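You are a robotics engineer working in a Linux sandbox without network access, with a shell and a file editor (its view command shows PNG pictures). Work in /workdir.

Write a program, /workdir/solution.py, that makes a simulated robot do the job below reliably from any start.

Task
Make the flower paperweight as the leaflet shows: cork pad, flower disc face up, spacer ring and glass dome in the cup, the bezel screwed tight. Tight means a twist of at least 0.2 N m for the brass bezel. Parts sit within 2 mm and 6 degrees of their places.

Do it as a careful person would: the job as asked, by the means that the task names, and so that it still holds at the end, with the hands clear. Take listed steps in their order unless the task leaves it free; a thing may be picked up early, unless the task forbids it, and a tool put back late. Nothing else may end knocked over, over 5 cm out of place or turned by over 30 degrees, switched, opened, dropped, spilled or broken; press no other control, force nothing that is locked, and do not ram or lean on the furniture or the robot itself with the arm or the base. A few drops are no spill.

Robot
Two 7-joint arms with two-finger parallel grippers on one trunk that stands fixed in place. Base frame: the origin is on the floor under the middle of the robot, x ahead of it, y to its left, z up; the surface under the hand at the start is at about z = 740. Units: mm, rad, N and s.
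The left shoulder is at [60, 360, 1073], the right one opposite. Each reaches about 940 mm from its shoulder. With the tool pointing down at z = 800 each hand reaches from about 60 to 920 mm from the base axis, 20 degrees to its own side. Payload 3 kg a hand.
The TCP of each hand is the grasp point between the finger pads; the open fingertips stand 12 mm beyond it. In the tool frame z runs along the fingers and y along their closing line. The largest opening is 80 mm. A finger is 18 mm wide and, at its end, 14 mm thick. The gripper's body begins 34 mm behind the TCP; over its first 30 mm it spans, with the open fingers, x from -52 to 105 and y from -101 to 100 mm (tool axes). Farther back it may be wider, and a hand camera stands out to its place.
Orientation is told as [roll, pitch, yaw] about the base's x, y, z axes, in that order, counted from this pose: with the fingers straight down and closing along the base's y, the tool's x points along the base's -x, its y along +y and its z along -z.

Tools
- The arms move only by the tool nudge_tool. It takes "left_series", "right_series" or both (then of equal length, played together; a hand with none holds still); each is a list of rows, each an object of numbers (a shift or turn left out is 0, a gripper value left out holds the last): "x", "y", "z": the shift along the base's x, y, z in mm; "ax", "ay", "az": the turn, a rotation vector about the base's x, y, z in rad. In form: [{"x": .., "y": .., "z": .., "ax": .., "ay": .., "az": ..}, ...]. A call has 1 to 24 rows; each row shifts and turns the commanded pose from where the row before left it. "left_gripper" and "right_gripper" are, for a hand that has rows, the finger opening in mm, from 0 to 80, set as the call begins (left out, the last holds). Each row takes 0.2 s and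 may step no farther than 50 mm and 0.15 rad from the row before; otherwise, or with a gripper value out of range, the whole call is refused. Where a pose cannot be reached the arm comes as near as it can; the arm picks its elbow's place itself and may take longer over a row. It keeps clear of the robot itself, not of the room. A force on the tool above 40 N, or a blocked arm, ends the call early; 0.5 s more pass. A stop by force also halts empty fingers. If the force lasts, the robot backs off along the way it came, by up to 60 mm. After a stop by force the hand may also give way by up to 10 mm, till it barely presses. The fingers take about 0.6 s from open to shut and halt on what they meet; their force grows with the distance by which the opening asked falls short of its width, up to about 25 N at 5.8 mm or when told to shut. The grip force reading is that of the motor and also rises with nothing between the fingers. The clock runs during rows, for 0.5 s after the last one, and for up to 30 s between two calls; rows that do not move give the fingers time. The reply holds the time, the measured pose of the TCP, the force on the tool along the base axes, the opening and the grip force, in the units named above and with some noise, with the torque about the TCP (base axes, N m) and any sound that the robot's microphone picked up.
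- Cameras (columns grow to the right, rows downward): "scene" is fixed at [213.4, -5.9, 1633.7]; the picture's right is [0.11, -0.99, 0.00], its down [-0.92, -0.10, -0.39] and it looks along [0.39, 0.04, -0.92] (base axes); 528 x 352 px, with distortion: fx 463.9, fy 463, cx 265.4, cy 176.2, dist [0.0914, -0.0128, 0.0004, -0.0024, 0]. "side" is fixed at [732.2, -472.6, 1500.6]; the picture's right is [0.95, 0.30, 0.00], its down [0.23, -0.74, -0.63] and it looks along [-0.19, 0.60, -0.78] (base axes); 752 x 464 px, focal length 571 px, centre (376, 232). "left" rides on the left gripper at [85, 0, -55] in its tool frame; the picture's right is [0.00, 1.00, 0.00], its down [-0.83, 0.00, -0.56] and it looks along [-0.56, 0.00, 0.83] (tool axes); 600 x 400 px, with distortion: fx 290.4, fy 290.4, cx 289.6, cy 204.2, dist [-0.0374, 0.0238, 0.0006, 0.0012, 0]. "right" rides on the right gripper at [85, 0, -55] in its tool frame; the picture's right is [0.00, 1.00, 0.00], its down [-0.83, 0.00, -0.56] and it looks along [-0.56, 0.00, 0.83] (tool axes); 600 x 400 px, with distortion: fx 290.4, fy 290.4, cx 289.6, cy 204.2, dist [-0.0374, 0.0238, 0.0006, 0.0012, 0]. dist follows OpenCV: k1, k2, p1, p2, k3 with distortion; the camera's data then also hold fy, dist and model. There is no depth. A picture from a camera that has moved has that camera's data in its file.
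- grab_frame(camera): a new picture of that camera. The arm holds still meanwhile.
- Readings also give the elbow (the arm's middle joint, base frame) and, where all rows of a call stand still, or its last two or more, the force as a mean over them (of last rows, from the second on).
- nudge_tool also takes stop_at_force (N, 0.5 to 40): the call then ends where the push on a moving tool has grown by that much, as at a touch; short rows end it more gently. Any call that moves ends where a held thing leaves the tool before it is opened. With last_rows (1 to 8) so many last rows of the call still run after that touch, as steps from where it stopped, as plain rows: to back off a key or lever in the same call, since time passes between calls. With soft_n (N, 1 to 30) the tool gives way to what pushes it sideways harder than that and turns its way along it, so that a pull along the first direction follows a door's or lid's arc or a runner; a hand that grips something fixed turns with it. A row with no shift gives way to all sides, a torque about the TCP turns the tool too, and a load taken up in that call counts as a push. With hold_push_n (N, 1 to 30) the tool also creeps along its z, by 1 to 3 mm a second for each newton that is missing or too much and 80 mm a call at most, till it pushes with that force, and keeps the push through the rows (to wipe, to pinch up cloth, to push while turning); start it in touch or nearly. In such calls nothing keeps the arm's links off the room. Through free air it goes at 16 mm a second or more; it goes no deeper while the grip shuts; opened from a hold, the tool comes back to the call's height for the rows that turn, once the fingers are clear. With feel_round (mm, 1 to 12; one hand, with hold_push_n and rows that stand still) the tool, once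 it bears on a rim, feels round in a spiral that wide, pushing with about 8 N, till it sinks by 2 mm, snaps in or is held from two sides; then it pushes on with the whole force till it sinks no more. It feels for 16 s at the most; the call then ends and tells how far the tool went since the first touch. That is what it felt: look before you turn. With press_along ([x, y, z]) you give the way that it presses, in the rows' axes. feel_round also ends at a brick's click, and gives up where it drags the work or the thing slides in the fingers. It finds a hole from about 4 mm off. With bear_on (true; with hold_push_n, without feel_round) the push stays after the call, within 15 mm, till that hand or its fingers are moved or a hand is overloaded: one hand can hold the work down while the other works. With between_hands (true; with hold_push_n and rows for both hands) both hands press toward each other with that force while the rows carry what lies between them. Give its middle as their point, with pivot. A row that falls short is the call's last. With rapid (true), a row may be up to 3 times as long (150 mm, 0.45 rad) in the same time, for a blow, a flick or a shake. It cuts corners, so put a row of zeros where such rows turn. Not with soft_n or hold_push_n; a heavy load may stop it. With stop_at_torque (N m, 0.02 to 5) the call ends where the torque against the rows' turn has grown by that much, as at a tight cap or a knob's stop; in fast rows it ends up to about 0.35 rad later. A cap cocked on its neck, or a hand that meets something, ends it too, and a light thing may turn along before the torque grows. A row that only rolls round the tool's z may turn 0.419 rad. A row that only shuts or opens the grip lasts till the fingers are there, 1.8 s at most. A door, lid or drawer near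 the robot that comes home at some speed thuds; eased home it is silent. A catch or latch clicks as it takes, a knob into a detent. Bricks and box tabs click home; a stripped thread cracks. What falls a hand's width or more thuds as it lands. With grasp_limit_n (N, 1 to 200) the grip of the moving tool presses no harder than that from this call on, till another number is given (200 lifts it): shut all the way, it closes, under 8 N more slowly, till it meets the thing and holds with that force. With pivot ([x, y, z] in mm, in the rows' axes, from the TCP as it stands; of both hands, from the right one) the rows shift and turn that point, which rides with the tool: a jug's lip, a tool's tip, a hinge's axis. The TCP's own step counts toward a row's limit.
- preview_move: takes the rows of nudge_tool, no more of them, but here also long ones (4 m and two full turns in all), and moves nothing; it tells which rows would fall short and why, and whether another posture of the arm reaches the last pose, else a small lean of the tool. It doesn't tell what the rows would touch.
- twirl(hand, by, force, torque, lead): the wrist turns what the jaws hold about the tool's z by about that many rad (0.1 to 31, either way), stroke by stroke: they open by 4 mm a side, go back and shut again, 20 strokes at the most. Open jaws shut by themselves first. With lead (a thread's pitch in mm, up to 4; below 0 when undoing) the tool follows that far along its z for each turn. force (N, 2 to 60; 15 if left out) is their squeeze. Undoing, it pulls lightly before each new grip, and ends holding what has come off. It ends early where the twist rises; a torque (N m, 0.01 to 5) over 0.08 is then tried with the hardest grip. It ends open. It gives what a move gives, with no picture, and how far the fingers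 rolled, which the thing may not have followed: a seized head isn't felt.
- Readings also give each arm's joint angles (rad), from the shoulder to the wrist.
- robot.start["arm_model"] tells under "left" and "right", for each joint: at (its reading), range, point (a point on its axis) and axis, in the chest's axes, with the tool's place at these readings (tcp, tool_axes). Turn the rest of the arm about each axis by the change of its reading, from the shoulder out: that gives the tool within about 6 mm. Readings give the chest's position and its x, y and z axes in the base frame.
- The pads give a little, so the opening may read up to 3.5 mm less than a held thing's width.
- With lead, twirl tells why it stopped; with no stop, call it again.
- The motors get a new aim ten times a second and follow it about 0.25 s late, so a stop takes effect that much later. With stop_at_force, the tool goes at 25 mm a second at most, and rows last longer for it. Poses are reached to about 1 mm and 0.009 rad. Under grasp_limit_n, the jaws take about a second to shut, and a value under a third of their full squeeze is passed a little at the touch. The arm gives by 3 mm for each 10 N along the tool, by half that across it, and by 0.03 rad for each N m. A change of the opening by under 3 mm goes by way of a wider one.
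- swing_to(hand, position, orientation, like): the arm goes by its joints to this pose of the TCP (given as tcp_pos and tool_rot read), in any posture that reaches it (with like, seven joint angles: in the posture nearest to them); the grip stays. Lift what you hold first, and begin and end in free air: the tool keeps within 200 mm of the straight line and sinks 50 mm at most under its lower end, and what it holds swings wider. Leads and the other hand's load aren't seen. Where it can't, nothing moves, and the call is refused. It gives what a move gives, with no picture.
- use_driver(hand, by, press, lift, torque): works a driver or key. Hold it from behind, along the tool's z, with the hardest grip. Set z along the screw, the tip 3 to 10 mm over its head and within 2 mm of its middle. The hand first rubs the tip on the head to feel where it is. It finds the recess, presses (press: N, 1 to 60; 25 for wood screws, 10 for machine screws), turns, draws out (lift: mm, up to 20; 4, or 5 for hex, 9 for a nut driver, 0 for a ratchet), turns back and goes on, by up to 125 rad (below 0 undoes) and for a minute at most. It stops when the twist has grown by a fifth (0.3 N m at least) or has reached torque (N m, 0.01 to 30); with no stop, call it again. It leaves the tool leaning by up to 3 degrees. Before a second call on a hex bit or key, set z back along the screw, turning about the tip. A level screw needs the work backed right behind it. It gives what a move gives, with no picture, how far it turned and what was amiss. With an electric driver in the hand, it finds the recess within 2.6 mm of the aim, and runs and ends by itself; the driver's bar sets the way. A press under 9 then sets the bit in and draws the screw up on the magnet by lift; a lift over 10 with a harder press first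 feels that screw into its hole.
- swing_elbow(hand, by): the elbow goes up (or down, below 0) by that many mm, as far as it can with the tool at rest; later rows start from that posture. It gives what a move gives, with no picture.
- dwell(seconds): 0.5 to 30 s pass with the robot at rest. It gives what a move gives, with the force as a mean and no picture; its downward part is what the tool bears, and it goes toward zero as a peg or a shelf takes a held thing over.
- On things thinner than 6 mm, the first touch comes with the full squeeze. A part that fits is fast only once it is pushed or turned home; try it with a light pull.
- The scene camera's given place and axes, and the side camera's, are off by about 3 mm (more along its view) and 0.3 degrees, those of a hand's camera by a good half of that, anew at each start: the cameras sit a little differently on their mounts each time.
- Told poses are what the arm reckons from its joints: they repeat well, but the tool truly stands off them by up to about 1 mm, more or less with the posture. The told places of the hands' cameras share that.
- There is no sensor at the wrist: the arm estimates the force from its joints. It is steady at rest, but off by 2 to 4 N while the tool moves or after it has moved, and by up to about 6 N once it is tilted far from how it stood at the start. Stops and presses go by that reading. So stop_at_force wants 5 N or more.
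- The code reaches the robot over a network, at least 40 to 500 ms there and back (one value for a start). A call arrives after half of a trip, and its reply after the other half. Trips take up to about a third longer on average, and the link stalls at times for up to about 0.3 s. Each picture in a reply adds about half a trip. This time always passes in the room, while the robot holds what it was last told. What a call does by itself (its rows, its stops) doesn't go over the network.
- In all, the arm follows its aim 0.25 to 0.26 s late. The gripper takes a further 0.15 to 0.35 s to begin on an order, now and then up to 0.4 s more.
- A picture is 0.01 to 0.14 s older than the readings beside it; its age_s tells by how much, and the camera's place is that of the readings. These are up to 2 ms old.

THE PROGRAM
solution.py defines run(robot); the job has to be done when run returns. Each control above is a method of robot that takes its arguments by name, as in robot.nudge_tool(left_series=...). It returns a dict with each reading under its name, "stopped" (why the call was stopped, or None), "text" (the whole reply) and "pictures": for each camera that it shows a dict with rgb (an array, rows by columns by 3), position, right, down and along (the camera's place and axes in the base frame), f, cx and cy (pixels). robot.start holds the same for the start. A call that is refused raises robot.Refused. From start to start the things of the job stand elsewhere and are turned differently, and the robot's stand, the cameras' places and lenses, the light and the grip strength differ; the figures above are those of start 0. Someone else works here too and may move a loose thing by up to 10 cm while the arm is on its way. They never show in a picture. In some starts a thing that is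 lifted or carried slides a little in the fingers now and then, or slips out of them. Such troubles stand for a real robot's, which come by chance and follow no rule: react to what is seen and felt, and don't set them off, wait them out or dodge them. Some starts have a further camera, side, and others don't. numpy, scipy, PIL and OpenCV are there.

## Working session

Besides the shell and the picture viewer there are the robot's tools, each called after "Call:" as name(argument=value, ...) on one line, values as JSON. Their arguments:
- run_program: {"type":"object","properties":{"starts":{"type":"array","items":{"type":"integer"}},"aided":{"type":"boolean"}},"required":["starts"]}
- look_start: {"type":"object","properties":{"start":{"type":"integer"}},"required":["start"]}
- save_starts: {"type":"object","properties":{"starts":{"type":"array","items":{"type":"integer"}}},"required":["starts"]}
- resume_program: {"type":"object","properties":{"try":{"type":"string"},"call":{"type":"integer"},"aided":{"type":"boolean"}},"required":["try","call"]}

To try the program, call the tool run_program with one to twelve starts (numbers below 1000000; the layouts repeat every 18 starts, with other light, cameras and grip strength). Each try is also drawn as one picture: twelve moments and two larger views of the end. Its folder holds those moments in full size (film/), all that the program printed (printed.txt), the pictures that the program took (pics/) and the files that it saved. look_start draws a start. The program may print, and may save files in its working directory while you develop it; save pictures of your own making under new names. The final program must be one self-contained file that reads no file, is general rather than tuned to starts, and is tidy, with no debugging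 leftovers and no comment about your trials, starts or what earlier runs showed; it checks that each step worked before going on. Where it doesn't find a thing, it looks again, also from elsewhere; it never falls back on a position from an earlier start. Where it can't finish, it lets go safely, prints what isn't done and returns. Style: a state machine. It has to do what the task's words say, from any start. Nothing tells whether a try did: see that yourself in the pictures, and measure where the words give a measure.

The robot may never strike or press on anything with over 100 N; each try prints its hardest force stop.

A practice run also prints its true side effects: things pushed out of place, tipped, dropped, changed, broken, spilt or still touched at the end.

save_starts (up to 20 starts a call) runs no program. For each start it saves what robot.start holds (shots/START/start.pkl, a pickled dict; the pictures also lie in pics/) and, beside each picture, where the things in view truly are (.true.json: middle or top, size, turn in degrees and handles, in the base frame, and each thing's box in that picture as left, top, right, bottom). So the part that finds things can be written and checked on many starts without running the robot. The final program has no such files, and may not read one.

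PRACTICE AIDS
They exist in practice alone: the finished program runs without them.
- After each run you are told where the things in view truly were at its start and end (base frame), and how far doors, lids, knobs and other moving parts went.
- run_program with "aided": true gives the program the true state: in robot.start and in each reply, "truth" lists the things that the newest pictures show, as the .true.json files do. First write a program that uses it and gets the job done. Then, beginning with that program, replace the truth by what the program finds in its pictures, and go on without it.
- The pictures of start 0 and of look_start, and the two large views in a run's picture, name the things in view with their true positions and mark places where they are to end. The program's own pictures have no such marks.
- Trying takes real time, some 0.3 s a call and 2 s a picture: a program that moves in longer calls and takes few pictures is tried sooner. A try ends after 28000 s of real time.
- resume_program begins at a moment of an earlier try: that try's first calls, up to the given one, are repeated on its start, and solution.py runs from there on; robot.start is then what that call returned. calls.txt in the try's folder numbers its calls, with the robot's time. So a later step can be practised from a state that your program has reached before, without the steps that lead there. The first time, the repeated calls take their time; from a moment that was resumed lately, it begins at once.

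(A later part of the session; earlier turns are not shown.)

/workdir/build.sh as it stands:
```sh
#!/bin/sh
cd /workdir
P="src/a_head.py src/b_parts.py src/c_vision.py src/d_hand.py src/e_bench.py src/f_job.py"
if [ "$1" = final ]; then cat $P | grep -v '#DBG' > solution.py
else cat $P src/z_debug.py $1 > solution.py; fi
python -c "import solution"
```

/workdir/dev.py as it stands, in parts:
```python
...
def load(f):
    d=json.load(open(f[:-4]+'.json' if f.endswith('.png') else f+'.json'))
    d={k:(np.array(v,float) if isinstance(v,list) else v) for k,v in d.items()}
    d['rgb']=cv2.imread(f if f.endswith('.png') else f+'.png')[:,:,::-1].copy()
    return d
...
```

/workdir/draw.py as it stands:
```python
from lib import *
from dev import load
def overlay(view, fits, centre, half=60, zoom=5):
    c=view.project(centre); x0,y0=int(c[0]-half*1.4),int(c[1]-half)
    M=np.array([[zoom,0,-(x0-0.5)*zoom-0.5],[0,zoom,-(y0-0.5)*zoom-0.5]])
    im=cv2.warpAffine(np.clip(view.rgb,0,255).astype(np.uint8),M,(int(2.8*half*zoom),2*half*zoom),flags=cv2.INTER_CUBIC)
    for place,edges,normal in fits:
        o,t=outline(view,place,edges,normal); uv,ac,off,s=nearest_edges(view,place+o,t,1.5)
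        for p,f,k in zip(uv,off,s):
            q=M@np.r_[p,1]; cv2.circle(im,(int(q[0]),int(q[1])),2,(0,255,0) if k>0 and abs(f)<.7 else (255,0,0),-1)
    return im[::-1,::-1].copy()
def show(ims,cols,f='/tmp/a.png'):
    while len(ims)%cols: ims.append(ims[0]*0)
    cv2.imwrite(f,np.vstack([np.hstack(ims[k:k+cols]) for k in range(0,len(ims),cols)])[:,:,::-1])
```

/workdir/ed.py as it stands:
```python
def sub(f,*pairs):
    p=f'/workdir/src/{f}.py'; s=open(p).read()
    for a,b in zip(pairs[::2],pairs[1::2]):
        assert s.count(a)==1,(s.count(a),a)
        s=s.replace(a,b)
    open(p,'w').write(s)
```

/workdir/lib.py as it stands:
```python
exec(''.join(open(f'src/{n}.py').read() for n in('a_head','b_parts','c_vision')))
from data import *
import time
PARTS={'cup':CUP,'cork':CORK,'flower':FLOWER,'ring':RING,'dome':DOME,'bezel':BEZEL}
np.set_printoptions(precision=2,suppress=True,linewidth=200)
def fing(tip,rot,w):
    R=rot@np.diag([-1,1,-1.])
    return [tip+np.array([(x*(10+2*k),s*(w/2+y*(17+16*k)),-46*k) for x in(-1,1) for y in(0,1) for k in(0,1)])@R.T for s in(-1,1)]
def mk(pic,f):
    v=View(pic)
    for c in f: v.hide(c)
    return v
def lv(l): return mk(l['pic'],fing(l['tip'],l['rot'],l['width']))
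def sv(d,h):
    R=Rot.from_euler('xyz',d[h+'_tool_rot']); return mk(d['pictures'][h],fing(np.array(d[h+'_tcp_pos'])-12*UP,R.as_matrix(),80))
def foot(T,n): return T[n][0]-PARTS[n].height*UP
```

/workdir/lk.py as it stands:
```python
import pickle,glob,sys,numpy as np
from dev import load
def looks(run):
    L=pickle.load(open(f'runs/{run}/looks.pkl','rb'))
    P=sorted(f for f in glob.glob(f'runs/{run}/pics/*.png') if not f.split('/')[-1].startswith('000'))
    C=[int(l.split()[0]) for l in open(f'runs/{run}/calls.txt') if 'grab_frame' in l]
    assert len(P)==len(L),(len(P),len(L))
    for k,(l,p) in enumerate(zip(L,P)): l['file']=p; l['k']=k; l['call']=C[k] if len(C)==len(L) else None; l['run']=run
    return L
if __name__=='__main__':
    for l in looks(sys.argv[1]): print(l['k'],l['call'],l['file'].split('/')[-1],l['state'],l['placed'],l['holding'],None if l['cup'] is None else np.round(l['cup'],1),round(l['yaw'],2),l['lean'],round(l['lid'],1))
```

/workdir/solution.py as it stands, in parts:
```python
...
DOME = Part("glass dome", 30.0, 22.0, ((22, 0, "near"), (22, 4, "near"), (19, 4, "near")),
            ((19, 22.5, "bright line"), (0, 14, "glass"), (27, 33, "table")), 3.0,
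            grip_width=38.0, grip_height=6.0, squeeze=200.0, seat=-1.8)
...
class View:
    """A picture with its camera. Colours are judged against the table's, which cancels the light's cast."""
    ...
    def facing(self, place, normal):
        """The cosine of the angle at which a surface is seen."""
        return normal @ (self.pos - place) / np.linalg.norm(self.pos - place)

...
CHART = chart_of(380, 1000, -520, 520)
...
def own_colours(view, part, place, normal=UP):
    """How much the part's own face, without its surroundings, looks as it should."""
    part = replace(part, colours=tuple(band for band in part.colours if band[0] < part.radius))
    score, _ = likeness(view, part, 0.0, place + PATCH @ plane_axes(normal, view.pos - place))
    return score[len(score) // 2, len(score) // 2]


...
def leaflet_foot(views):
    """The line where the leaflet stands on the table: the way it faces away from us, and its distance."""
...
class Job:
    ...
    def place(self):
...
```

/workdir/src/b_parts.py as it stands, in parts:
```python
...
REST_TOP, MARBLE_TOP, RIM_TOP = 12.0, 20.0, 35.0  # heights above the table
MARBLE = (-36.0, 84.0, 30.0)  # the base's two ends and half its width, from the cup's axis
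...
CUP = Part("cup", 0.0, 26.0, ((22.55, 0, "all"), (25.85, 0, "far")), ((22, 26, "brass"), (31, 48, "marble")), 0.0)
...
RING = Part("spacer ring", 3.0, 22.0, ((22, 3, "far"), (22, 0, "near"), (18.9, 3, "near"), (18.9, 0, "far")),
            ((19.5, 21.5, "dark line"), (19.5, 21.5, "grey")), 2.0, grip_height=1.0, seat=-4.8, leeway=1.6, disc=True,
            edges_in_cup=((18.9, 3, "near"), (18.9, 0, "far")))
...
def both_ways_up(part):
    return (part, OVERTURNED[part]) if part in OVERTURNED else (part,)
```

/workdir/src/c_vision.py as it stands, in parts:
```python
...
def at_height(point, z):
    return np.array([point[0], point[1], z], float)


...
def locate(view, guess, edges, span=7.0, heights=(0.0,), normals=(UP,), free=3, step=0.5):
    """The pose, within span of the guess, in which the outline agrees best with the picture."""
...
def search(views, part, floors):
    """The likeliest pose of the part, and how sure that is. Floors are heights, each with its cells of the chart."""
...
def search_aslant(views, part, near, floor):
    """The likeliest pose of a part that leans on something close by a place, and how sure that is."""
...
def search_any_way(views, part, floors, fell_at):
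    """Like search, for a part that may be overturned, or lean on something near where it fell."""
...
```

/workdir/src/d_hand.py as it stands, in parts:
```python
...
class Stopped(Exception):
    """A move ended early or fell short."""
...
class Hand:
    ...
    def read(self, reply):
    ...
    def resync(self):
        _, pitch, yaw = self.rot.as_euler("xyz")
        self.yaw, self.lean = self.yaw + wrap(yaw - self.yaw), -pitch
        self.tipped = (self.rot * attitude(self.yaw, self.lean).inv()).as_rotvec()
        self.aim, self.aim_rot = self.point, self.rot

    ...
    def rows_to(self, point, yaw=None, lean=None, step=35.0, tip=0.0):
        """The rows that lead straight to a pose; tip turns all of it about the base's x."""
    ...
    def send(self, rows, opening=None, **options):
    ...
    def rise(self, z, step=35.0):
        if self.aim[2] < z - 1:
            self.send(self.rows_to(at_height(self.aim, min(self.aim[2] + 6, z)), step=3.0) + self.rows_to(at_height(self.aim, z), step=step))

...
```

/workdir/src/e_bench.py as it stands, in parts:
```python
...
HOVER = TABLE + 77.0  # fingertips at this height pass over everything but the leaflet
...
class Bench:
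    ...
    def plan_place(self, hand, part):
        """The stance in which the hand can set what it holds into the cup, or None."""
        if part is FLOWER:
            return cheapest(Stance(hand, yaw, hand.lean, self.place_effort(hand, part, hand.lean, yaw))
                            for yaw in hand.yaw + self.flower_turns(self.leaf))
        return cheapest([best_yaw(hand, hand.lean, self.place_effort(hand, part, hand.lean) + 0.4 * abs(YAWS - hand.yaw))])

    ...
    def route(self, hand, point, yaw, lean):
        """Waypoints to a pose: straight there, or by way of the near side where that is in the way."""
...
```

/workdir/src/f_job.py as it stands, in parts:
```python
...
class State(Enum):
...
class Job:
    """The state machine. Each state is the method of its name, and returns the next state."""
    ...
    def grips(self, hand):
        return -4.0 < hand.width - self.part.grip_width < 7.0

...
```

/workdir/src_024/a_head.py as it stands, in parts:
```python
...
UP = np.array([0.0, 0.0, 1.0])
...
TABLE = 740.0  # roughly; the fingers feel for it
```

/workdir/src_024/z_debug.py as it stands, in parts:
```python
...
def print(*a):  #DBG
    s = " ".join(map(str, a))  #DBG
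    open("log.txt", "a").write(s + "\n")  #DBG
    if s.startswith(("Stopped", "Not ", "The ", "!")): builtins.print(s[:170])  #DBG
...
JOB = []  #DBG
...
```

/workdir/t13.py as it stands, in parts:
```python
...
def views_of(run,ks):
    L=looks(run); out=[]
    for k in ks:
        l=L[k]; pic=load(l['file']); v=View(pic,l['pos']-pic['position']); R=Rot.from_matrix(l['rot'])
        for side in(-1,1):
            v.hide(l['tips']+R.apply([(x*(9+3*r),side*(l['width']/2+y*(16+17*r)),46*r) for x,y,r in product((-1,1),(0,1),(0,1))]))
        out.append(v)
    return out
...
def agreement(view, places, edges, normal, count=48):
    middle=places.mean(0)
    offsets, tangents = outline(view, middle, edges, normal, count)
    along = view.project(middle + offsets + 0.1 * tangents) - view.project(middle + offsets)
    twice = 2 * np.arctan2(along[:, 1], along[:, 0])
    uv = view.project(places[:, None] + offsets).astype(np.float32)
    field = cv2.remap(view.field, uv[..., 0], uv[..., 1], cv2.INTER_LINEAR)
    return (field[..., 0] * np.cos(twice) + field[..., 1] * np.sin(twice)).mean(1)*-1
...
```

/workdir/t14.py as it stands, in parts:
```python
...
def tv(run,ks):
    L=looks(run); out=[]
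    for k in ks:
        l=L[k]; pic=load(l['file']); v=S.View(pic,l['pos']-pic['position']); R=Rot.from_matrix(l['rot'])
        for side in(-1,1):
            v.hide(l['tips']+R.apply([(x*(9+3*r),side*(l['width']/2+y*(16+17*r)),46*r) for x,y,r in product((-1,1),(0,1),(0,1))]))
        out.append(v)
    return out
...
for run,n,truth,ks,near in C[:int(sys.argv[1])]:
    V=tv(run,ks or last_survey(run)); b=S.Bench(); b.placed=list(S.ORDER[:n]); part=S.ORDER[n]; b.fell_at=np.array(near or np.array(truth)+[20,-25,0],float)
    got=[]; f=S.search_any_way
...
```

```bash
cd /workdir && cat > /tmp/o.py <<'E'
import glob,re
for d in sorted(glob.glob('runs/0[12]*_start*')):
    try: t=open(d+'/log.txt').read().split('\n')
    except: continue
    part=None; out=[]
    for l in t:
        m=re.match(r'(PLACE|PICK) (\w+ \w+)',l)
        if m: part=m.group(2).split()[1]
        m=re.search(r'offset \[\s*(\S+)\s+(\S+)\s+([^\]\s]+)',l)
        if m: out.append(f"{part[:2]}:{float(m.group(1)):.1f},{float(m.group(2)):.1f},{float(m.group(3)):.1f}")
        if 'held thing left' in l: out.append(part[:2].upper()+'!!')
    if d[5:8] in('019','022','027','026'): print(d[5:],' '.join(out))
E
python /tmp/o.py
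```

```text
019_start20 pa:0.5,-0.2,1.9 di:-0.3,-2.5,-0.6 ri:-0.3,-0.6,1.8 do:-0.1,-1.1,6.4 be:1.2,-1.0,1.5
019_start21 pa:0.0,0.8,1.7 di:-0.6,1.2,0.8 ri:-0.6,0.6,1.4 do:-0.5,0.0,5.6 be:-0.3,0.0,2.0
019_start22 pa:0.7,0.2,1.9 di:-1.6,0.1,0.5 ri:0.7,-0.1,1.2 do:-0.7,-0.8,6.1 be:0.0,-0.6,2.6
019_start23 pa:-1.1,0.1,2.8 DI!! di:-1.5,-1.0,-0.5 ri:-0.5,-0.1,0.3 do:0.2,-0.9,6.7 be:-0.1,-1.1,1.4
019_start25 pa:1.3,-0.6,2.0 DI!! di:0.7,-1.6,-0.0 ri:-0.6,-0.9,1.1 do:0.3,-0.4,6.2 be:0.4,-0.3,2.0
019_start26 pa:-0.1,-0.9,1.8 di:-0.1,-1.6,0.1 ri:6.1,0.5,1.4 do:0.7,-1.1,5.6 be:-0.3,-1.2,1.3
019_start27 pa:-0.5,-0.3,1.6 di:0.8,0.3,0.5 ri:0.9,0.0,0.7 do:-0.5,0.7,5.6 be:-0.3,0.7,1.8
019_start30 pa:1.6,-0.6,2.5 di:0.4,-1.1,-0.3 ri:1.9,-0.4,0.3 do:0.3,-0.6,5.9 be:1.0,-0.2,1.8
019_start31 pa:1.3,2.4,1.8 di:-1.1,0.8,0.3 ri:2.4,2.4,0.5 do:0.2,-0.1,6.0 be:0.2,-0.9,2.0
019_start33 pa:-0.9,2.1,2.0 di:0.5,1.9,-0.1 ri:-0.5,2.0,1.0 do:-0.3,0.8,6.2 be:0.1,1.5,1.4
019_start34 pa:-0.3,-1.2,1.1 di:0.2,-1.5,0.3 ri:-0.1,-1.1,1.3 do:0.8,-0.8,5.7 be:-0.4,-1.3,1.5
019_start35 pa:-0.1,-1.5,1.1 di:0.1,-0.5,0.0 ri:0.0,-1.3,1.1 do:-0.0,0.1,6.4 be:0.4,-0.3,1.8
022_start36 pa:0.6,1.1,2.9 DI!! di:-0.2,1.0,0.4 ri:-0.2,1.0,1.1 do:-0.5,1.3,6.8 be:0.6,1.5,1.4
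022_start37 PA!! pa:-0.6,0.2,2.0 di:0.1,1.3,0.2 ri:1.0,0.9,1.6 do:-0.1,1.0,6.8 be:0.5,1.3,2.0
022_start39 pa:-2.0,1.5,2.6 di:0.1,1.2,-0.1 ri:0.5,0.8,1.1 do:-0.4,0.5,6.1 be:0.0,1.1,1.8
022_start40 pa:0.4,-1.0,0.5 di:-0.8,-0.8,0.7 ri:0.5,-1.7,1.1 do:-0.6,-1.2,6.1 be:0.4,-1.0,1.1
022_start42 pa:0.2,0.6,1.0 di:1.4,-0.8,-0.8 ri:0.4,0.8,0.9 do:-0.0,0.4,5.8 be:0.8,-0.5,-0.0
022_start44 pa:0.8,-0.8,2.0 di:0.1,-0.9,0.2 ri:0.6,0.5,1.9 do:-0.3,-1.1,6.8 be:0.7,-1.4,2.1 be:0.8,-1.4,2.1
022_start46 pa:-0.1,-1.2,2.5 di:0.4,-0.6,0.1 ri:0.3,-0.7,1.6 do:-1.6,-0.6,6.6 be:-0.5,-1.4,1.7
022_start47 pa:0.8,0.1,1.1 di:0.2,1.6,1.0 ri:-2.4,1.7,1.4 do:-0.5,0.4,6.3 be:-0.5,0.3,2.4
022_start49 pa:0.1,-0.5,2.4 di:0.8,-0.6,0.3 ri:-0.3,-0.5,1.1 do:0.5,0.1,6.3 be:0.1,0.2,1.3
022_start50 pa:-0.1,0.8,2.1 di:-0.4,0.5,-0.3 ri:-1.8,0.8,1.6 do:-1.0,0.6,7.0 be:-0.8,0.6,1.7
022_start51 pa:0.4,0.8,2.8 di:-0.2,0.6,0.3 di:-0.3,0.4,0.7 ri:0.4,0.5,1.6 do:-0.0,0.8,6.5 be:0.0,1.1,2.6
022_start52 PA!!
026_start12 pa:0.1,0.5,1.5 di:0.4,-0.4,0.4 ri:-4.7,-1.1,1.7 do:-0.1,0.5,6.3 be:0.6,-0.6,1.6
026_start13 pa:-0.5,0.5,1.7 di:1.4,2.1,-0.0 ri:5.2,3.2,1.3 DO!! do:-0.6,0.6,6.3
026_start15 pa:-0.2,-0.1,1.1 di:0.5,0.7,-0.1 ri:-1.0,0.9,1.8 DO!! do:-0.2,0.2,6.8
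026_start2 pa:-0.6,1.4,1.8 di:-0.2,4.0,0.1 ri:1.6,0.6,0.8
026_start3 pa:-0.6,-0.4,0.7 di:-0.9,-0.6,0.1 ri:-0.7,-0.7,1.1
026_start4 pa:-1.3,-0.0,1.7 di:-0.1,-0.6,-0.4 RI!!
026_start5 pa:0.9,-1.6,0.4 di:-1.3,-1.3,0.4 ri:-0.8,-1.2,1.2 do:0.1,-0.7,5.6
026_start7 pa:-0.4,0.3,0.8 di:-1.8,1.0,-0.1 ri:0.3,0.4,1.8 do:0.4,-0.4,6.1
026_start8 pa:0.1,-1.2,2.2 di:0.2,-2.0,0.5 ri:5.8,0.1,2.0
026_start9 pa:-0.5,-1.1,1.9 di:-0.2,-0.9,-0.1 ri:0.1,-1.3,1.4
027_start54 PA!! pa:0.1,-0.8,2.7 PA!! di:-2.2,0.2,1.1 ri:0.0,1.0,1.9 do:0.8,0.0,6.9 BE!! BE!! BE!! BE!! be:0.8,0.2,2.2
027_start55 pa:0.8,0.3,2.7 di:2.1,-0.1,0.4 ri:0.1,0.4,1.8 do:0.1,0.3,5.7 be:0.4,0.1,0.4
027_start56 pa:-0.8,0.9,1.8 di:0.9,0.4,-0.4 ri:0.5,0.8,1.0 DO!!
027_start57 pa:-0.4,-1.3,1.5 di:-0.2,-0.5,0.2 ri:0.8,-1.4,1.2 do:0.2,0.0,6.8 be:1.0,0.3,2.2
027_start58 pa:0.3,1.0,1.7 di:-0.1,1.5,-1.0 ri:-0.2,1.2,1.7 do:-1.3,-0.5,6.3 be:-0.1,-0.0,1.5
027_start59 pa:-0.1,0.1,1.8 di:-0.8,-0.0,0.5 ri:0.9,-0.0,1.7 do:-0.0,-1.0,6.8 be:0.5,-1.1,1.8
027_start60 pa:0.4,-1.1,2.2 di:3.7,-3.5,0.5 ri:-0.4,-1.0,1.5 do:-1.1,-0.6,6.2 be:-0.3,0.1,1.9
027_start61 pa:-0.3,1.4,2.3 di:-1.6,1.6,-0.3 ri:-0.1,0.9,1.7 do:-0.1,-0.3,6.1 be:-0.6,-0.3,2.2 be:-0.5,-0.6,2.1
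027_start62 pa:-0.1,0.9,1.1 di:-2.5,2.6,-0.1 ri:-0.5,0.7,0.6 do:0.1,0.8,5.9 be:1.4,0.2,1.3
027_start63 pa:0.0,-0.7,0.9 di:-0.0,-3.0,-0.4 ri:0.1,-0.4,1.1 do:0.1,-1.2,6.2 be:0.2,-1.3,1.3
027_start64 pa:0.7,0.7,2.5 di:-0.2,-0.1,0.4 ri:-1.4,1.4,1.6 do:0.0,0.9,7.0 be:1.8,0.6,0.6 be:0.6,0.3,1.5
027_start65 pa:1.8,1.5,2.4 di:-0.0,-0.1,0.1 ri:-2.7,2.4,-0.3
```

```bash
cd /workdir && cat exp/r1.py | head -40; cat runs/027_start54/calls.txt | awk '{printf "%s:%s%s ", $1,$2, ($4=="grab_frame"?"G":"")}' | fold -w 200; python - <<'E'
import pickle
L=pickle.load(open('runs/027_start54/looks.pkl','rb'))
print(len(L))
E
```

```text
def run(robot):
    """Go on from any moment: find out what is in the cup from the table of cases."""
    robot.start.setdefault("arm_model", {s: {"point": [[60, y, 0]]} for s, y in (("left", 360), ("right", -360))})
    j = Job(robot); JOB.append(j); b = j.bench
    t = robot.start["t"]
    placed, fell = min(CASES, key=lambda c: abs(c[0] - t))[1:]
    b.placed = list(ORDER[:placed]); b.fell_at = np.array(fell, float)
    accept = j.accept
    def once():
        accept(); return State.DONE
    j.accept = once
    j.run()
    print("! time", robot.dwell(seconds=0.5)["t"])
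CASES = [(634.9, 2, (725, 90, 780)), (185.4, 0, (765, 50, 780)), (291.2, 1, (610, 37, 780)), (241.3, 2, (725, 150, 780)), (267.0, 1, (635, 50, 780)),
         (269.0, 1, (580, -20, 780)), (315.6, 1, (660, -145, 780))]
1:1.0 2:1.1G 3:2.9 4:3.0G 5:4.7 6:4.9G 7:6.6 8:6.7G 9:14.2 10:16.7 11:16.8G 12:19.8 13:19.9G 14:21.2 15:23.4 16:25.4 17:26.8 18:31.2 19:34.8 20:34.9G 21:37.8 22:37.9G 23:39.0 24:41.2 25:42.7 26:44.1 2
7:46.6 28:46.7G 29:47.8 30:51.4 31:53.2 32:55.0 33:56.8 34:58.5 35:60.3 36:62.1 37:64.7 38:65.9 39:67.0 40:68.2 41:69.8 42:71.0 43:73.9 44:74.9 45:75.0G 46:77.7 47:77.7G 48:79.4 49:79.5G 50:81.1 51:81
.2G 52:88.7 53:92.5 54:92.6G 55:95.2 56:99.7 57:101.8 58:103.5 59:105.3 60:107.1 61:109.5 62:110.7 63:113.0 64:114.0 65:114.1G 66:115.2 67:116.6 68:117.8 69:119.4 70:120.6 71:121.6 72:121.7G 73:127.0 
74:129.3 75:131.3 76:132.8 77:138.4 78:139.4 79:139.4G 80:145.1 81:146.1 82:149.7 83:151.6 84:153.3 85:155.1 86:157.5 87:158.8 88:161.2 89:162.2 90:162.3G 91:163.4 92:165.4 93:167.2 94:169.0 95:170.8 
96:172.6 97:174.4 98:175.4 99:176.8 100:177.9 101:177.9G 102:183.0 103:185.4 104:187.3 105:188.6 106:190.0 107:190.1G 108:193.9 109:197.1 110:197.2G 111:198.3 112:201.9 113:204.1 114:205.9 115:207.7 1
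16:209.5 117:211.2 118:213.0 119:215.4 120:216.7 121:218.7 122:219.7 123:219.8G 124:220.9 125:222.7 126:224.5 127:226.3 128:228.1 129:230.7 130:231.8 131:233.2 132:234.8 133:234.8G 134:239.0 135:242.2
 136:242.2G 137:243.5 138:247.1 139:249.1 140:250.8 141:252.6 142:254.3 143:255.7 144:257.5 145:258.5 146:258.6G 147:259.7 148:261.5 149:263.2 150:265.0 151:267.4 152:268.6 153:269.7 154:271.2 155:271
.2G 156:272.9 157:273.9 158:276.1 159:277.3 160:279.3 161:279.4G 162:280.6 163:284.1 164:285.9 165:287.6 166:289.4 167:291.2 168:292.9 169:294.9 170:296.1 171:297.5 172:299.5 173:299.5G 174:302.2 175:
302.3G 176:303.9 177:304.0G 178:305.6 179:305.7G 180:310.5 181:312.7 182:312.8G 183:313.9 184:317.5 185:319.5 186:321.2 187:322.9 188:325.2 189:326.4 190:328.2 191:330.2 192:330.3G 193:332.9 194:333.0
G 195:334.7 196:334.8G 197:336.4 198:336.5G 199:341.4 200:343.6 201:343.7G 202:344.9 203:348.5 204:350.3 205:352.1 206:353.8 207:356.0 208:357.2 209:358.6 210:360.6 211:360.7G 212:363.5 213:363.6G 214
:365.2 215:365.3G 216:366.9 217:367.0G 218:371.7 219:373.9 220:373.9G 221:375.1 222:378.7 223:380.6 224:382.4 225:384.2 226:385.9 227:388.2 228:389.4 229:390.8 230:392.8 231:392.8G 232:395.5 233:395.6
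G 234:397.2 235:397.3G 236:398.9 237:399.0G 238:403.6 239:405.8 240:405.9G 241:407.1 242:410.7 243:412.4 244:414.2 245:416.0 246:417.9 247:419.3 248:421.2 249:422.2 250:422.3G 251:423.4 252:425.2 253:
427.0 254:428.6 255:429.8 256:431.1 257:432.2 258:432.2G 259:436.0 260:440.5 261:440.6G 262:441.7 263:443.5 264:444.9 265:446.5 266:448.3 267:449.9 268:452.9 269:454.1 270:457.2 271:457.3G 272:458.8 2
73:460.7 274:462.4 275:464.0 276:467.0 277:468.2 278:471.4 279:471.5G 280:473.0 281:474.8 282:476.6 283:478.2 284:481.2 285:482.4 286:485.6 287:485.7G 288:487.1 289:489.0 290:490.8 291:492.2 292:495.2
 293:496.4 294:499.6 295:499.6G 296:501.1 297:502.9 298:504.7 299:506.3 300:509.3 301:510.5 302:513.6 303:513.7G 304:515.2 305:517.1 306:518.9 307:520.5 308:523.5 309:524.7 310:527.9 311:527.9G 312:52
9.4 313:530.8 314:532.6 315:534.2 316:537.3 317:538.5 318:541.6 319:541.7G 320:543.2 321:544.9 322:546.9 323:548.5 324:551.5 325:552.6 326:555.8 327:555.9G 328:557.4 329:559.2 330:561.0 331:562.6 332:
565.6 333:566.8 334:570.0 335:570.0G 336:571.5 337:573.4 338:575.1 339:576.9 340:578.5 341:580.1 342:585.5 343:588.9 344:590.5 345:593.0 346:593.1G 347:594.6 348:596.2 349:598.0 350:599.8 351:601.4 35
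2:602.9 353:603.8 354:604.8 355:606.2 356:610.2 357:611.2 60
```

```bash
cd /workdir && cat > exp/s1.py <<'E'
def run(robot):
    def say(tag, r): builtins.print(tag, r["t"], r["right_tcp_pos"], r["right_width"], r["right_gripper_force"], r["right_ft_force"], r.get("stopped"))
    say("start", robot.start)
    robot.grab_frame(camera="right")
    for dz in (0, 3, 3, 10, 20, 35):
        say(dz, robot.nudge_tool(right_series=[{"z": float(dz)}]))
        robot.grab_frame(camera="right")
E
./build.sh exp/s1.py
```

```text
(no output)
```

Call:
resume_program(try="027_start54", call=168)

```text
start 54: the program ran to its end; ended at 299 s after 13 calls; force stops 0; side effects: none; picture: runs/028_start54/film.png
truly, at the start (base frame, mm): marble base middle [630.0, -59.0, 757.0], turned -133.0 degrees; cork pad middle [607.0, 180.0, 754.0], turned -107.0 degrees; flower disc middle [535.0, 202.0, 753.0], turned -107.0 degrees; spacer ring middle [679.0, 157.0, 753.0], turned -107.0 degrees; glass dome middle [672.0, -184.0, 755.0], turned -8.0 degrees; brass bezel middle [529.0, -207.0, 746.0], turned -144.0 degrees; disc rest middle [607.0, 180.0, 746.0], turned -107.0 degrees; letter n block middle [560.0, -385.0, 752.0], turned -92.0 degrees; letter t block middle [630.0, -320.0, 752.0], turned -93.0 degrees; leaflet middle [844.0, 10.0, 873.0], turned -90.0 degrees; letter h block middle [635.0, -385.0, 752.0], turned -86.0 degrees; fern block middle [706.0, -355.0, 752.0], turned -88.0 degrees
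truly, at the end (base frame, mm): marble base middle [630.0, -59.0, 757.0], turned -133.0 degrees; cork pad middle [647.0, -43.0, 765.0], turned -100.0 degrees; flower disc middle [647.0, -42.0, 769.0], turned -133.0 degrees; spacer ring middle [646.0, -41.0, 772.0], turned -107.0 degrees; glass dome middle [647.0, -42.0, 788.0], turned -8.0 degrees; brass bezel middle [527.0, -200.0, 746.0], turned -145.0 degrees; letter t block middle [630.0, -320.0, 752.0], turned -93.0 degrees; letter n block middle [560.0, -385.0, 752.0], turned -92.0 degrees; letter h block middle [635.0, -385.0, 752.0], turned -86.0 degrees; fern block middle [706.0, -355.0, 752.0], turned -88.0 degrees; type chase middle [650.0, -530.0, 747.0], turned -90.0 degrees; leaflet middle [844.0, 10.0, 873.0], turned -90.0 degrees; disc rest middle [607.0, 180.0, 746.0], turned -107.0 degrees; leaflet middle [847.0, -530.0, 873.0], turned -90.0 degrees
start 292.9 [530.6, -206.8, 754.4] 58.3 41.9 [0.3, -0.5, -0.2] None
0 293.8 [530.6, -206.8, 754.4] 58.3 41.8 [0.5, -0.7, -0.3] None
3 294.7 [530.5, -207.0, 757.6] 58.9 0.0 [0.0, -0.4, -0.4] None
3 295.6 [530.5, -207.1, 759.5] 58.0 40.8 [0.4, -0.7, -1.0] None
10 296.5 [530.0, -207.0, 770.9] 58.0 40.7 [0.0, 0.6, -1.7] None
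20 297.4 [530.3, -207.4, 789.9] 49.0 0.0 [0.9, 0.4, -1.6] None
35 298.6 [530.5, -206.6, 815.5] 0.0 32.9 [0.3, -0.4, -0.7] stopped in row 1 (right hand): the held thing left the tool; the commanded pose is now the measured one
```

```bash
cd /workdir && ./build.sh && cat > t19.py <<'E'
from t13 import *
from draw import overlay, show
import glob
ims=[]
for k in (23,24):
    v,=views_of('027_start65',[k]); seat=np.array([738.9,-105.3,770.5])
    p=locate(v,seat,RING.edges_in_cup,4,free=2); print(p)
    ims.append(overlay(v,[(p.place,RING.edges_in_cup,UP)],seat,half=50,zoom=4))
show(ims,2)
E
python t19.py; grep -h -A4 "CHECK spacer" runs/0{19,22,26,27}_*/log.txt | grep "see spacer" | awk '{print $4}' | sort -n | tr '\n' ' '
```

```text
Pose(place=array([ 739.18, -104.78,  770.5 ]), normal=array([0., 0., 1.]), share=0.5208333333333334, overturned=False)
Pose(place=array([ 739.31, -104.72,  770.5 ]), normal=array([0., 0., 1.]), share=0.6041666666666666, overturned=False)
0.42 0.42 0.42 0.45 0.48 0.49 0.5 0.51 0.52 0.52 0.56 0.66 0.81 0.93 0.95 0.97 0.97 0.98 0.98 0.98 0.99 0.99 0.99 1.0 1.0 1.0 1.0 1.0 1.0 1.0 1.0 1.0 1.0 1.0 1.0 1.0 1.0 1.0 1.0 1.0 1.0 1.0 1.0 1.0 1.0 1.0 1.0 1.0 1.0 1.0 1.0 1.0 1.0 1.0 
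```

View /tmp/a.png

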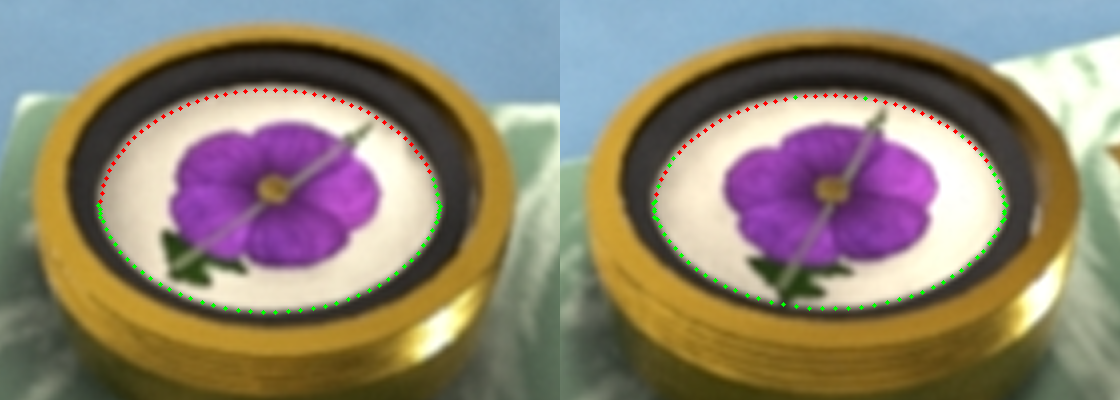

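```bash
cd /workdir && cat > t19.py <<'E'
from t13 import *
import glob,os
D=[]
for d in sorted(glob.glob('runs/0[12][6792]_start*')):
    run=os.path.basename(d)
    if run[:3] not in ('019','022','026','027'): continue
    L=looks(run); ks=[l['k'] for l in L if l['state']=='CHECK' and l['placed']==2]
    if not ks or not any(l['placed']>2 for l in L) and run!='027_start65': continue
    for k in (ks[-1:] if run!='027_start65' else ks[1:4]):
        v,=views_of(run,[k]); c=locate(v,L[k]['cup'],CUP.edges,4,(-1.5,0,1.5),free=3)
        D.append((run,L[k]['lean'],v,c.place-4.8*UP))
print(len(D),[round(d[1],2) for d in D])
for rn,hn,rf,hf in [(18.9,3,18.9,0),(18.9,3,18.9,.4),(18.9,3,18.9,.7),(18.9,3,18.9,1.0),(18.9,2.6,18.9,.4),(19,3,19,.4),(19,2.8,19,.4),(19,2.6,19,.3),(19.1,2.8,19.1,.4),(19,2.7,19,.6)]:
    P=[locate(v,s,((rn,hn,'near'),(rf,hf,'far')),4,free=2) for _,_,v,s in D]
    sh=np.array([p.share for p in P]); off=np.array([np.linalg.norm(p.place-d[3]) for p,d in zip(P,D)])
    print(rn,hn,rf,hf,np.sort(sh)[:8],sh.mean().round(3),np.sort(off)[-4:])
E
python t19.py
```

```text
46 [0.1, 0.1, 0.18, 0.0, 0.0, 0.0, 0.0, 0.0, 0.0, 0.18, 0.1, 0.0, 0.0, 0.0, 0.0, 0.18, 0.0, 0.0, 0.0, 0.0, 0.0, 0.34, 0.18, 0.0, 0.0, 0.18, 0.0, 0.0, 0.0, 0.0, 0.0, 0.0, 0.0, 0.0, 0.0, 0.0, 0.18, 0.0, 0.0, 0.0, 0.0, 0.0, 0.18, 0.26, 0.34, 0.34]
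18.9 3 18.9 0 [0.5  0.5  0.53 0.67 0.82 0.93 0.95 0.97] 0.951 [0.92 0.94 0.97 1.  ]
18.9 3 18.9 0.4 [0.93 0.97 0.97 0.99 1.   1.   1.   1.  ] 0.997 [0.86 0.89 0.93 0.95]
18.9 3 18.9 0.7 [0.86 0.92 0.93 0.94 0.95 0.96 0.96 0.96] 0.986 [0.92 0.96 0.97 0.98]
18.9 3 18.9 1.0 [0.58 0.58 0.6  0.61 0.61 0.65 0.65 0.65] 0.83 [0.94 0.95 0.99 1.03]
18.9 2.6 18.9 0.4 [0.93 0.97 0.97 0.98 0.98 0.98 0.98 0.99] 0.994 [0.92 0.96 0.98 1.  ]
19 3 19 0.4 [0.93 0.96 0.97 0.97 0.98 0.99 0.99 0.99] 0.995 [0.89 0.89 0.93 0.95]
19 2.8 19 0.4 [0.8  0.81 0.9  0.91 0.91 0.92 0.92 0.93] 0.973 [0.92 0.97 0.99 1.  ]
19 2.6 19 0.3 [0.78 0.81 0.88 0.89 0.9  0.9  0.9  0.92] 0.967 [0.94 1.05 1.08 1.11]
19.1 2.8 19.1 0.4 [0.56 0.56 0.57 0.57 0.57 0.58 0.58 0.59] 0.79 [0.93 1.07 1.11 1.21]
19 2.7 19 0.6 [0.54 0.57 0.57 0.59 0.6  0.61 0.62 0.62] 0.806 [0.93 1.02 1.03 1.12]
```

```bash
cd /workdir && python - <<'E'
from ed import sub
sub('b_parts','edges_in_cup=((18.9, 3, "near"), (18.9, 0, "far")))','edges_in_cup=((18.9, 3, "near"), (18.9, 0.45, "far")))')
sub('c_vision','''def search_any_way(views, part, floors, fell_at):
    """Like search, for a part that may be overturned, or lean on something near where it fell."""
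    findings = []
    for leans_from, side in product([None] if fell_at is None else [None, TABLE, TABLE + MARBLE_TOP], both_ways_up(part)):
        pose, score = search(views, side, floors) if leans_from is None else search_aslant(views, side, fell_at, leans_from)
''','''def search_any_way(views, part, floors, trail):
    """Like search, for a part that may be overturned, or lean on something near the trail along which it fell."""
    findings = []
    for (floor, near), side in product([(None, None), *product((TABLE, TABLE + MARBLE_TOP), trail)], both_ways_up(part)):
        pose, score = search(views, side, floors) if near is None else search_aslant(views, side, near, floor)
''')
sub('d_hand','''        self.read(robot.start)
        self.resync()
''','''        self.read(robot.start)
        self.resync()
        self.came_from = self.point  # where the last call began
''','''        for k in range(0, len(rows), 24):
            try:''','''        for k in range(0, len(rows), 24):
            self.came_from = self.point
            try:''')
sub('e_bench','self.fell_at = None  # where the part whose turn it is last left the fingers','self.trail = []  # places where the part whose turn it is may have left the fingers',
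'''        floors = {TABLE: allowed, TABLE + REST_TOP: allowed, TABLE + RIM_TOP: np.hypot(along, across) < CUP.radius,
                  TABLE + MARBLE_TOP: (along > 0) & (along < MARBLE[1]) & (abs(across) < MARBLE[2])}
''','''        marble = (along > MARBLE[0]) & (along < MARBLE[1]) & (abs(across) < MARBLE[2])
        allowed &= ~marble
        floors = {TABLE: allowed, TABLE + REST_TOP: allowed, TABLE + MARBLE_TOP: marble & (along > 0),
                  TABLE + RIM_TOP: np.hypot(along, across) < CUP.radius}
''','floors, self.fell_at)','floors, self.trail)')
sub('f_job','self.holding, self.bench.fell_at = False, self.hand.point','self.holding, self.bench.trail = False, [self.hand.point]',
'self.unchecked, bench.fell_at = False, None','self.unchecked, bench.trail = False, []',
'''        hand = self.hand
        hand.send([hand.STILL] * 3)
        if self.holding and not self.grips(hand):
            self.holding, self.bench.fell_at = False, hand.point
            print("   fell at", np.round(hand.point), hand.width)  #DBG
''','''        hand = self.hand
        trail = np.linspace(hand.point, hand.came_from, 1 + round(np.linalg.norm((hand.point - hand.came_from)[:2]) / 100))
        hand.send([hand.STILL] * 3)
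        if self.holding and not self.grips(hand):
            self.holding, self.bench.trail = False, trail
            print("   fell at", np.round(trail).tolist(), hand.width)  #DBG
''','TRIES = {State.SURVEY: 7,','TRIES = {State.SURVEY: 10,')
E
grep -n "fell_at" src/* ; sed -i 's/b.fell_at=np.array(near or np.array(truth)+\[20,-25,0\],float)/b.trail=np.array(near or [np.array(truth)+[20,-25,0]],float).reshape(-1,3)/; s/^C=\[/C=[("027_start56",3,(624,-100,762),[26,27,28,29],[(570,24,788),(602,-71,788),(634,-166,788)]),/' t14.py; ./build.sh; python t14.py 1; awk '{printf "%s:%s%s ", $1,$2, ($4=="grab_frame"?"G":"")}' runs/027_start56/calls.txt | fold -w 200 | sed -n 5,9p
```

```text
027_start56 glass dome (624, -100, 762) [ 618. -103.  740.] 0 0 True 0.5 0.077 271
 96:179.0 97:179.2G 98:180.5 99:182.6 100:184.5 101:186.7 102:188.0 103:189.5 104:190.9 105:191.1G 106:195.0 107:198.5 108:198.7G 109:200.0 110:200.2G 111:201.6 112:203.9 113:204.1G 114:206.9 115:207.
1G 116:208.9 117:209.1G 118:211.0 119:211.2G 120:217.2 121:219.2 122:219.4G 123:220.8 124:224.5 125:226.9 126:228.8 127:230.8 128:232.6 129:234.1 130:236.2 131:237.5 132:239.0 133:240.3 134:241.4 135:
241.6G 136:243.7 137:244.8 138:248.1 139:249.3 140:251.9 141:252.1G 142:255.0 143:255.2G 144:257.1 145:257.2G 146:259.1 147:259.3G 148:291.5 149:291.7G 150:293.9 151:294.1G 152:326.3 153:326.5G 154:32
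8.7 155:328.9G 156:361.7 157:364.4 158:364.6G 159:366.9 160:367.9 161:371.2 162:372.6 163:375.2 164:375.4G 165:378.2 166:378.4G 167:380.3 168:380.4G 169:382.3 170:382.5G 171:414.8 172:415.0G 173:417.2
 174:417.4G 175:449.6 176:449.8G 177:452.1 178:452.3G 179:485.1 180:487.8 181:488.0G 182:490.0 183:491.1 184:494.4 185:495.7 186:498.2 187:499.3 188:499.5G 189:502.3 190:502.5G 191:504.4 192:504.5G 19
```

```bash
cd /workdir && cat > t20.py <<'E'
from t13 import *
import solution as S
from draw import overlay, show
exec(open('t14.py').read().split('C=[')[0].split('import solution as S, builtins')[1])
V=tv('027_start56',[26,27,28,29]); ims=[]
n=np.array([np.sin(.35),0,np.cos(.35)]); p=np.array([619,-100,747.5])
for v in V:
    q=S.locate(v,p,S.DOME.edges,4,(-2,0,2),(n,),free=5); print(q, round(v.facing(p,n),2), S.own_colours(v,S.DOME,q.place,q.normal), S.agreement(v,q.place[None],S.DOME.edges,q.normal,20))
    ims.append(overlay(v,[(q.place,S.DOME.edges,q.normal)],p+10*UP,half=36,zoom=5))
show(ims,2)
t=time.time(); print(S.search_aslant(V,S.DOME,np.array([602,-71,788.]),740.),time.time()-t)
E
python t20.py
```

```text
Pose(place=array([ 616.89, -101.79,  752.2 ]), normal=array([ 0.32, -0.03,  0.95]), share=0.8188405797101449, overturned=False) 0.69 0.023417957 [0.77]
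Pose(place=array([ 616.33, -100.01,  750.43]), normal=array([ 0.39, -0.02,  0.92]), share=0.6304347826086957, overturned=False) 0.55 0.041603252 [0.68]
Pose(place=array([ 617.26, -101.63,  747.48]), normal=array([ 0.39, -0.03,  0.92]), share=0.6418219461697723, overturned=False) 0.69 0.010077008 [0.45]
Pose(place=array([ 619.26, -100.2 ,  750.5 ]), normal=array([ 0.02, -0.21,  0.98]), share=0.78125, overturned=False) 0.89 0.3211981 [0.75]
(Pose(place=array([ 618.  , -101.  ,  747.13]), normal=array([0.32, 0.  , 0.95]), share=0.7352053140096619, overturned=False), 0.056011945240809054) 22.211748600006104
```

View /tmp/a.png

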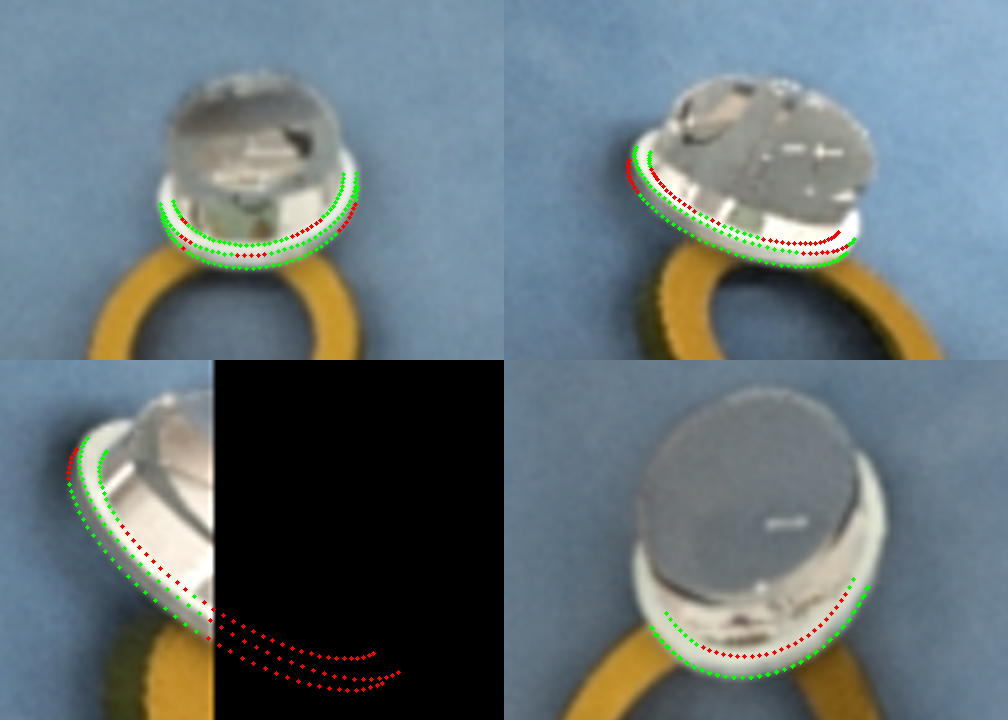

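```bash
cd /workdir && cat > t21.py <<'E'
from t13 import *
import solution as S, glob, os
exec(open('t14.py').read().split('C=[')[0].split('import solution as S, builtins')[1])
T=[(0.05,-0.04,0.16,0.16),(0.1,-0.09,0.22,0.22),(0.12,-0.12,0.26,0.28)]
R=[]
for d in sorted(glob.glob('runs/0[12][792]_start*')):
    run=os.path.basename(d)
    if run[:3] not in ('019','022','027'): continue
    V=tv(run,[0,1,2,3]); lf=S.leaflet_foot(V); allowed=S.CHART@lf[0]<lf[1]-15; row=[]
    for t in T:
        S.View.TINTS['glass']=t
        p,s=S.search(V,S.DOME,{740.:allowed})
        q,f=S.search(V,S.DOME,{740.:allowed&(np.linalg.norm((S.CHART-p.place)[...,:2],axis=-1)>30),752.:allowed&(np.linalg.norm((S.CHART-p.place)[...,:2],axis=-1)>30)})
        row+=[s,f]
    R.append(row)
R=np.array(R); np.set_printoptions(precision=3)
for k in range(3): print(T[k],'true',np.sort(R[:,2*k])[:5],'false',np.sort(R[:,2*k+1])[-5:])
V=tv('027_start56',[26,27,28,29])
for t in T:
    S.View.TINTS['glass']=t
    print(S.search_aslant(V,S.DOME,np.array([602,-71,788.]),740.))
E
time python t21.py
```

```text
(0.05, -0.04, 0.16, 0.16) true [0.192 0.202 0.204 0.211 0.214] false [0.036 0.037 0.041 0.054 0.056]
(0.1, -0.09, 0.22, 0.22) true [0.184 0.191 0.192 0.201 0.205] false [0.037 0.039 0.041 0.05  0.055]
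(0.12, -0.12, 0.26, 0.28) true [0.181 0.187 0.189 0.198 0.201] false [0.038 0.04  0.041 0.05  0.055]
(Pose(place=array([ 618.   , -101.   ,  747.129]), normal=array([0.324, 0.   , 0.946]), share=0.7352053140096619, overturned=False), 0.056011945240809054)
(Pose(place=array([ 618.   , -101.   ,  747.129]), normal=array([0.324, 0.   , 0.946]), share=0.7352053140096619, overturned=False), 0.17251557702286235)
(Pose(place=array([ 618.   , -101.   ,  747.129]), normal=array([0.324, 0.   , 0.946]), share=0.7352053140096619, overturned=False), 0.20460136978559687)
real	4m58.514s
user	6m6.819s
sys	0m6.779s
```

```bash
cd /workdir && python - <<'E'
from ed import sub
sub('c_vision','"glass": (0.05, -0.04, 0.16, 0.16)','"glass": (0.12, -0.12, 0.26, 0.28)')
E
cat > exp/drop2.py <<'E'

def run(robot):
    j = Job(robot); JOB.append(j); b = j.bench
    rng = np.random.default_rng(int(abs(robot.start["left_tcp_pos"][0] * 10 + robot.start["right_tcp_pos"][1] * 1000 + robot.start["pictures"]["scene"]["position"][0] * 100000)) + SEED)
    done = set(); place = j.place; grab = robot.grab_frame; last = [None]
    class R:
        def __getattr__(self, n): return getattr(robot, n)
        def grab_frame(self, **k):
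            r = grab(**k)
            for t in r.get("truth") or []:
                if j.part and t.get("name") == j.part.name and j.part in done and not j.holding:
                    m = [round(x) for x in t.get("middle") or t.get("top")]
                    if m != last[0]: last[0] = m; print("   TRUTH", j.part.name, m)
            return r
    for h in j.hands: h.robot = R()
    def hook():
        part, h = j.part, j.hand
        if part in done or part.name.split()[-1] not in WHICH: return place()
        st = b.plan_place(h, part)
        if st is None: return place()
        done.add(part)
        height = HOVER if DOME in b.placed else b.cup[2] + 8 + part.grip_height
        h.rise(height)
        rows = []
        for pose in b.route(h, at_height(b.cup, height), st.yaw, st.lean):
            rows += h.rows_to(pose[:3], pose[3], pose[4])
        rows += [h.STILL] * 2
        k = int(rng.integers(0, len(rows) - 1))
        if k: h.send(rows[:k])
        print("! drop", part.name, "row", k, "of", len(rows) - 2, "at", round(float(np.linalg.norm((h.point - b.cup)[:2]))))
        h.send((rows + [h.STILL] * 6)[k:k + 6], opening=min(80, h.width + 20))
        h.resync()
        raise Stopped("dropped")
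    j.place = hook
    j.screw = lambda: State.DONE
    j.run()
    print("! time", robot.dwell(seconds=0.5)["t"])
E
(cat exp/drop2.py; echo 'SEED=1; WHICH=("pad","disc","ring","dome","bezel")') > exp/d3.py; ./build.sh exp/d3.py; ls shots/0/pics | head; python -c "
import json;print(json.load(open([__import__('glob').glob('shots/0/pics/*true.json')][0][0]))[:1] if 0 else open(__import__('glob').glob('shots/0/pics/*true.json')[0]).read()[:400])"
```

```text
000_left.json
000_left.png
000_left.true.json
000_right.json
000_right.png
000_right.true.json
000_scene.json
000_scene.png
000_scene.true.json
000_side.json
{"time_s": 0.0, "things": [{"name": "marble base", "centre": [630.0, -59.0, 757.0], "size": [120.0, 60.0, 35.0], "yaw": -133.0, "tilt": 0, "foot_top_z": [740.0, 775.0], "box": [350, 290, 439, 361]}, {"name": "cork pad", "centre": [607.0, 180.0, 754.0], "size": [44.0, 44.0, 5.0], "yaw": -107.0, "tilt": 0, "foot_top_z": [752.0, 757.0], "box": [407, 193, 433, 213]}, {"name": "flower disc", "centre": 
```

```bash
cd /workdir && python - <<'E'
s=open('exp/drop2.py').read()
s=s.replace('''for t in r.get("truth") or []:''','''T = r.get("truth") or []
            for t in (T.get("things", []) if isinstance(T, dict) else T):''').replace('''m = [round(x) for x in t.get("middle") or t.get("top")]''','''m = [round(x) for x in t.get("centre", [])] + [t.get("tilt")]''')
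open('exp/drop2.py','w').write(s)
E
grep -rn "truth" exp/*.py exp.py 2>/dev/null | head -5; (cat exp/drop2.py; echo 'SEED=1; WHICH=("pad","disc","ring","dome","bezel")') > exp/d3.py; ./build.sh exp/d3.py
```

```text
exp/d3.py:10:            for t in r.get("truth") or []:
exp/drop2.py:10:            T = r.get("truth") or []
exp.py:5:    truth={t['name']:t for t in robot.start['truth']}
exp.py:9:        for t in r['truth']: truth[t['name']]=t
exp.py:10:        log.append(dict(tag=tag,side=h.side,pic=r['pictures'][h.side],tip=h.tip.copy(),rot=h.rot.as_matrix(),width=h.width,truth={t['name']:t for t in r['truth']}))
```

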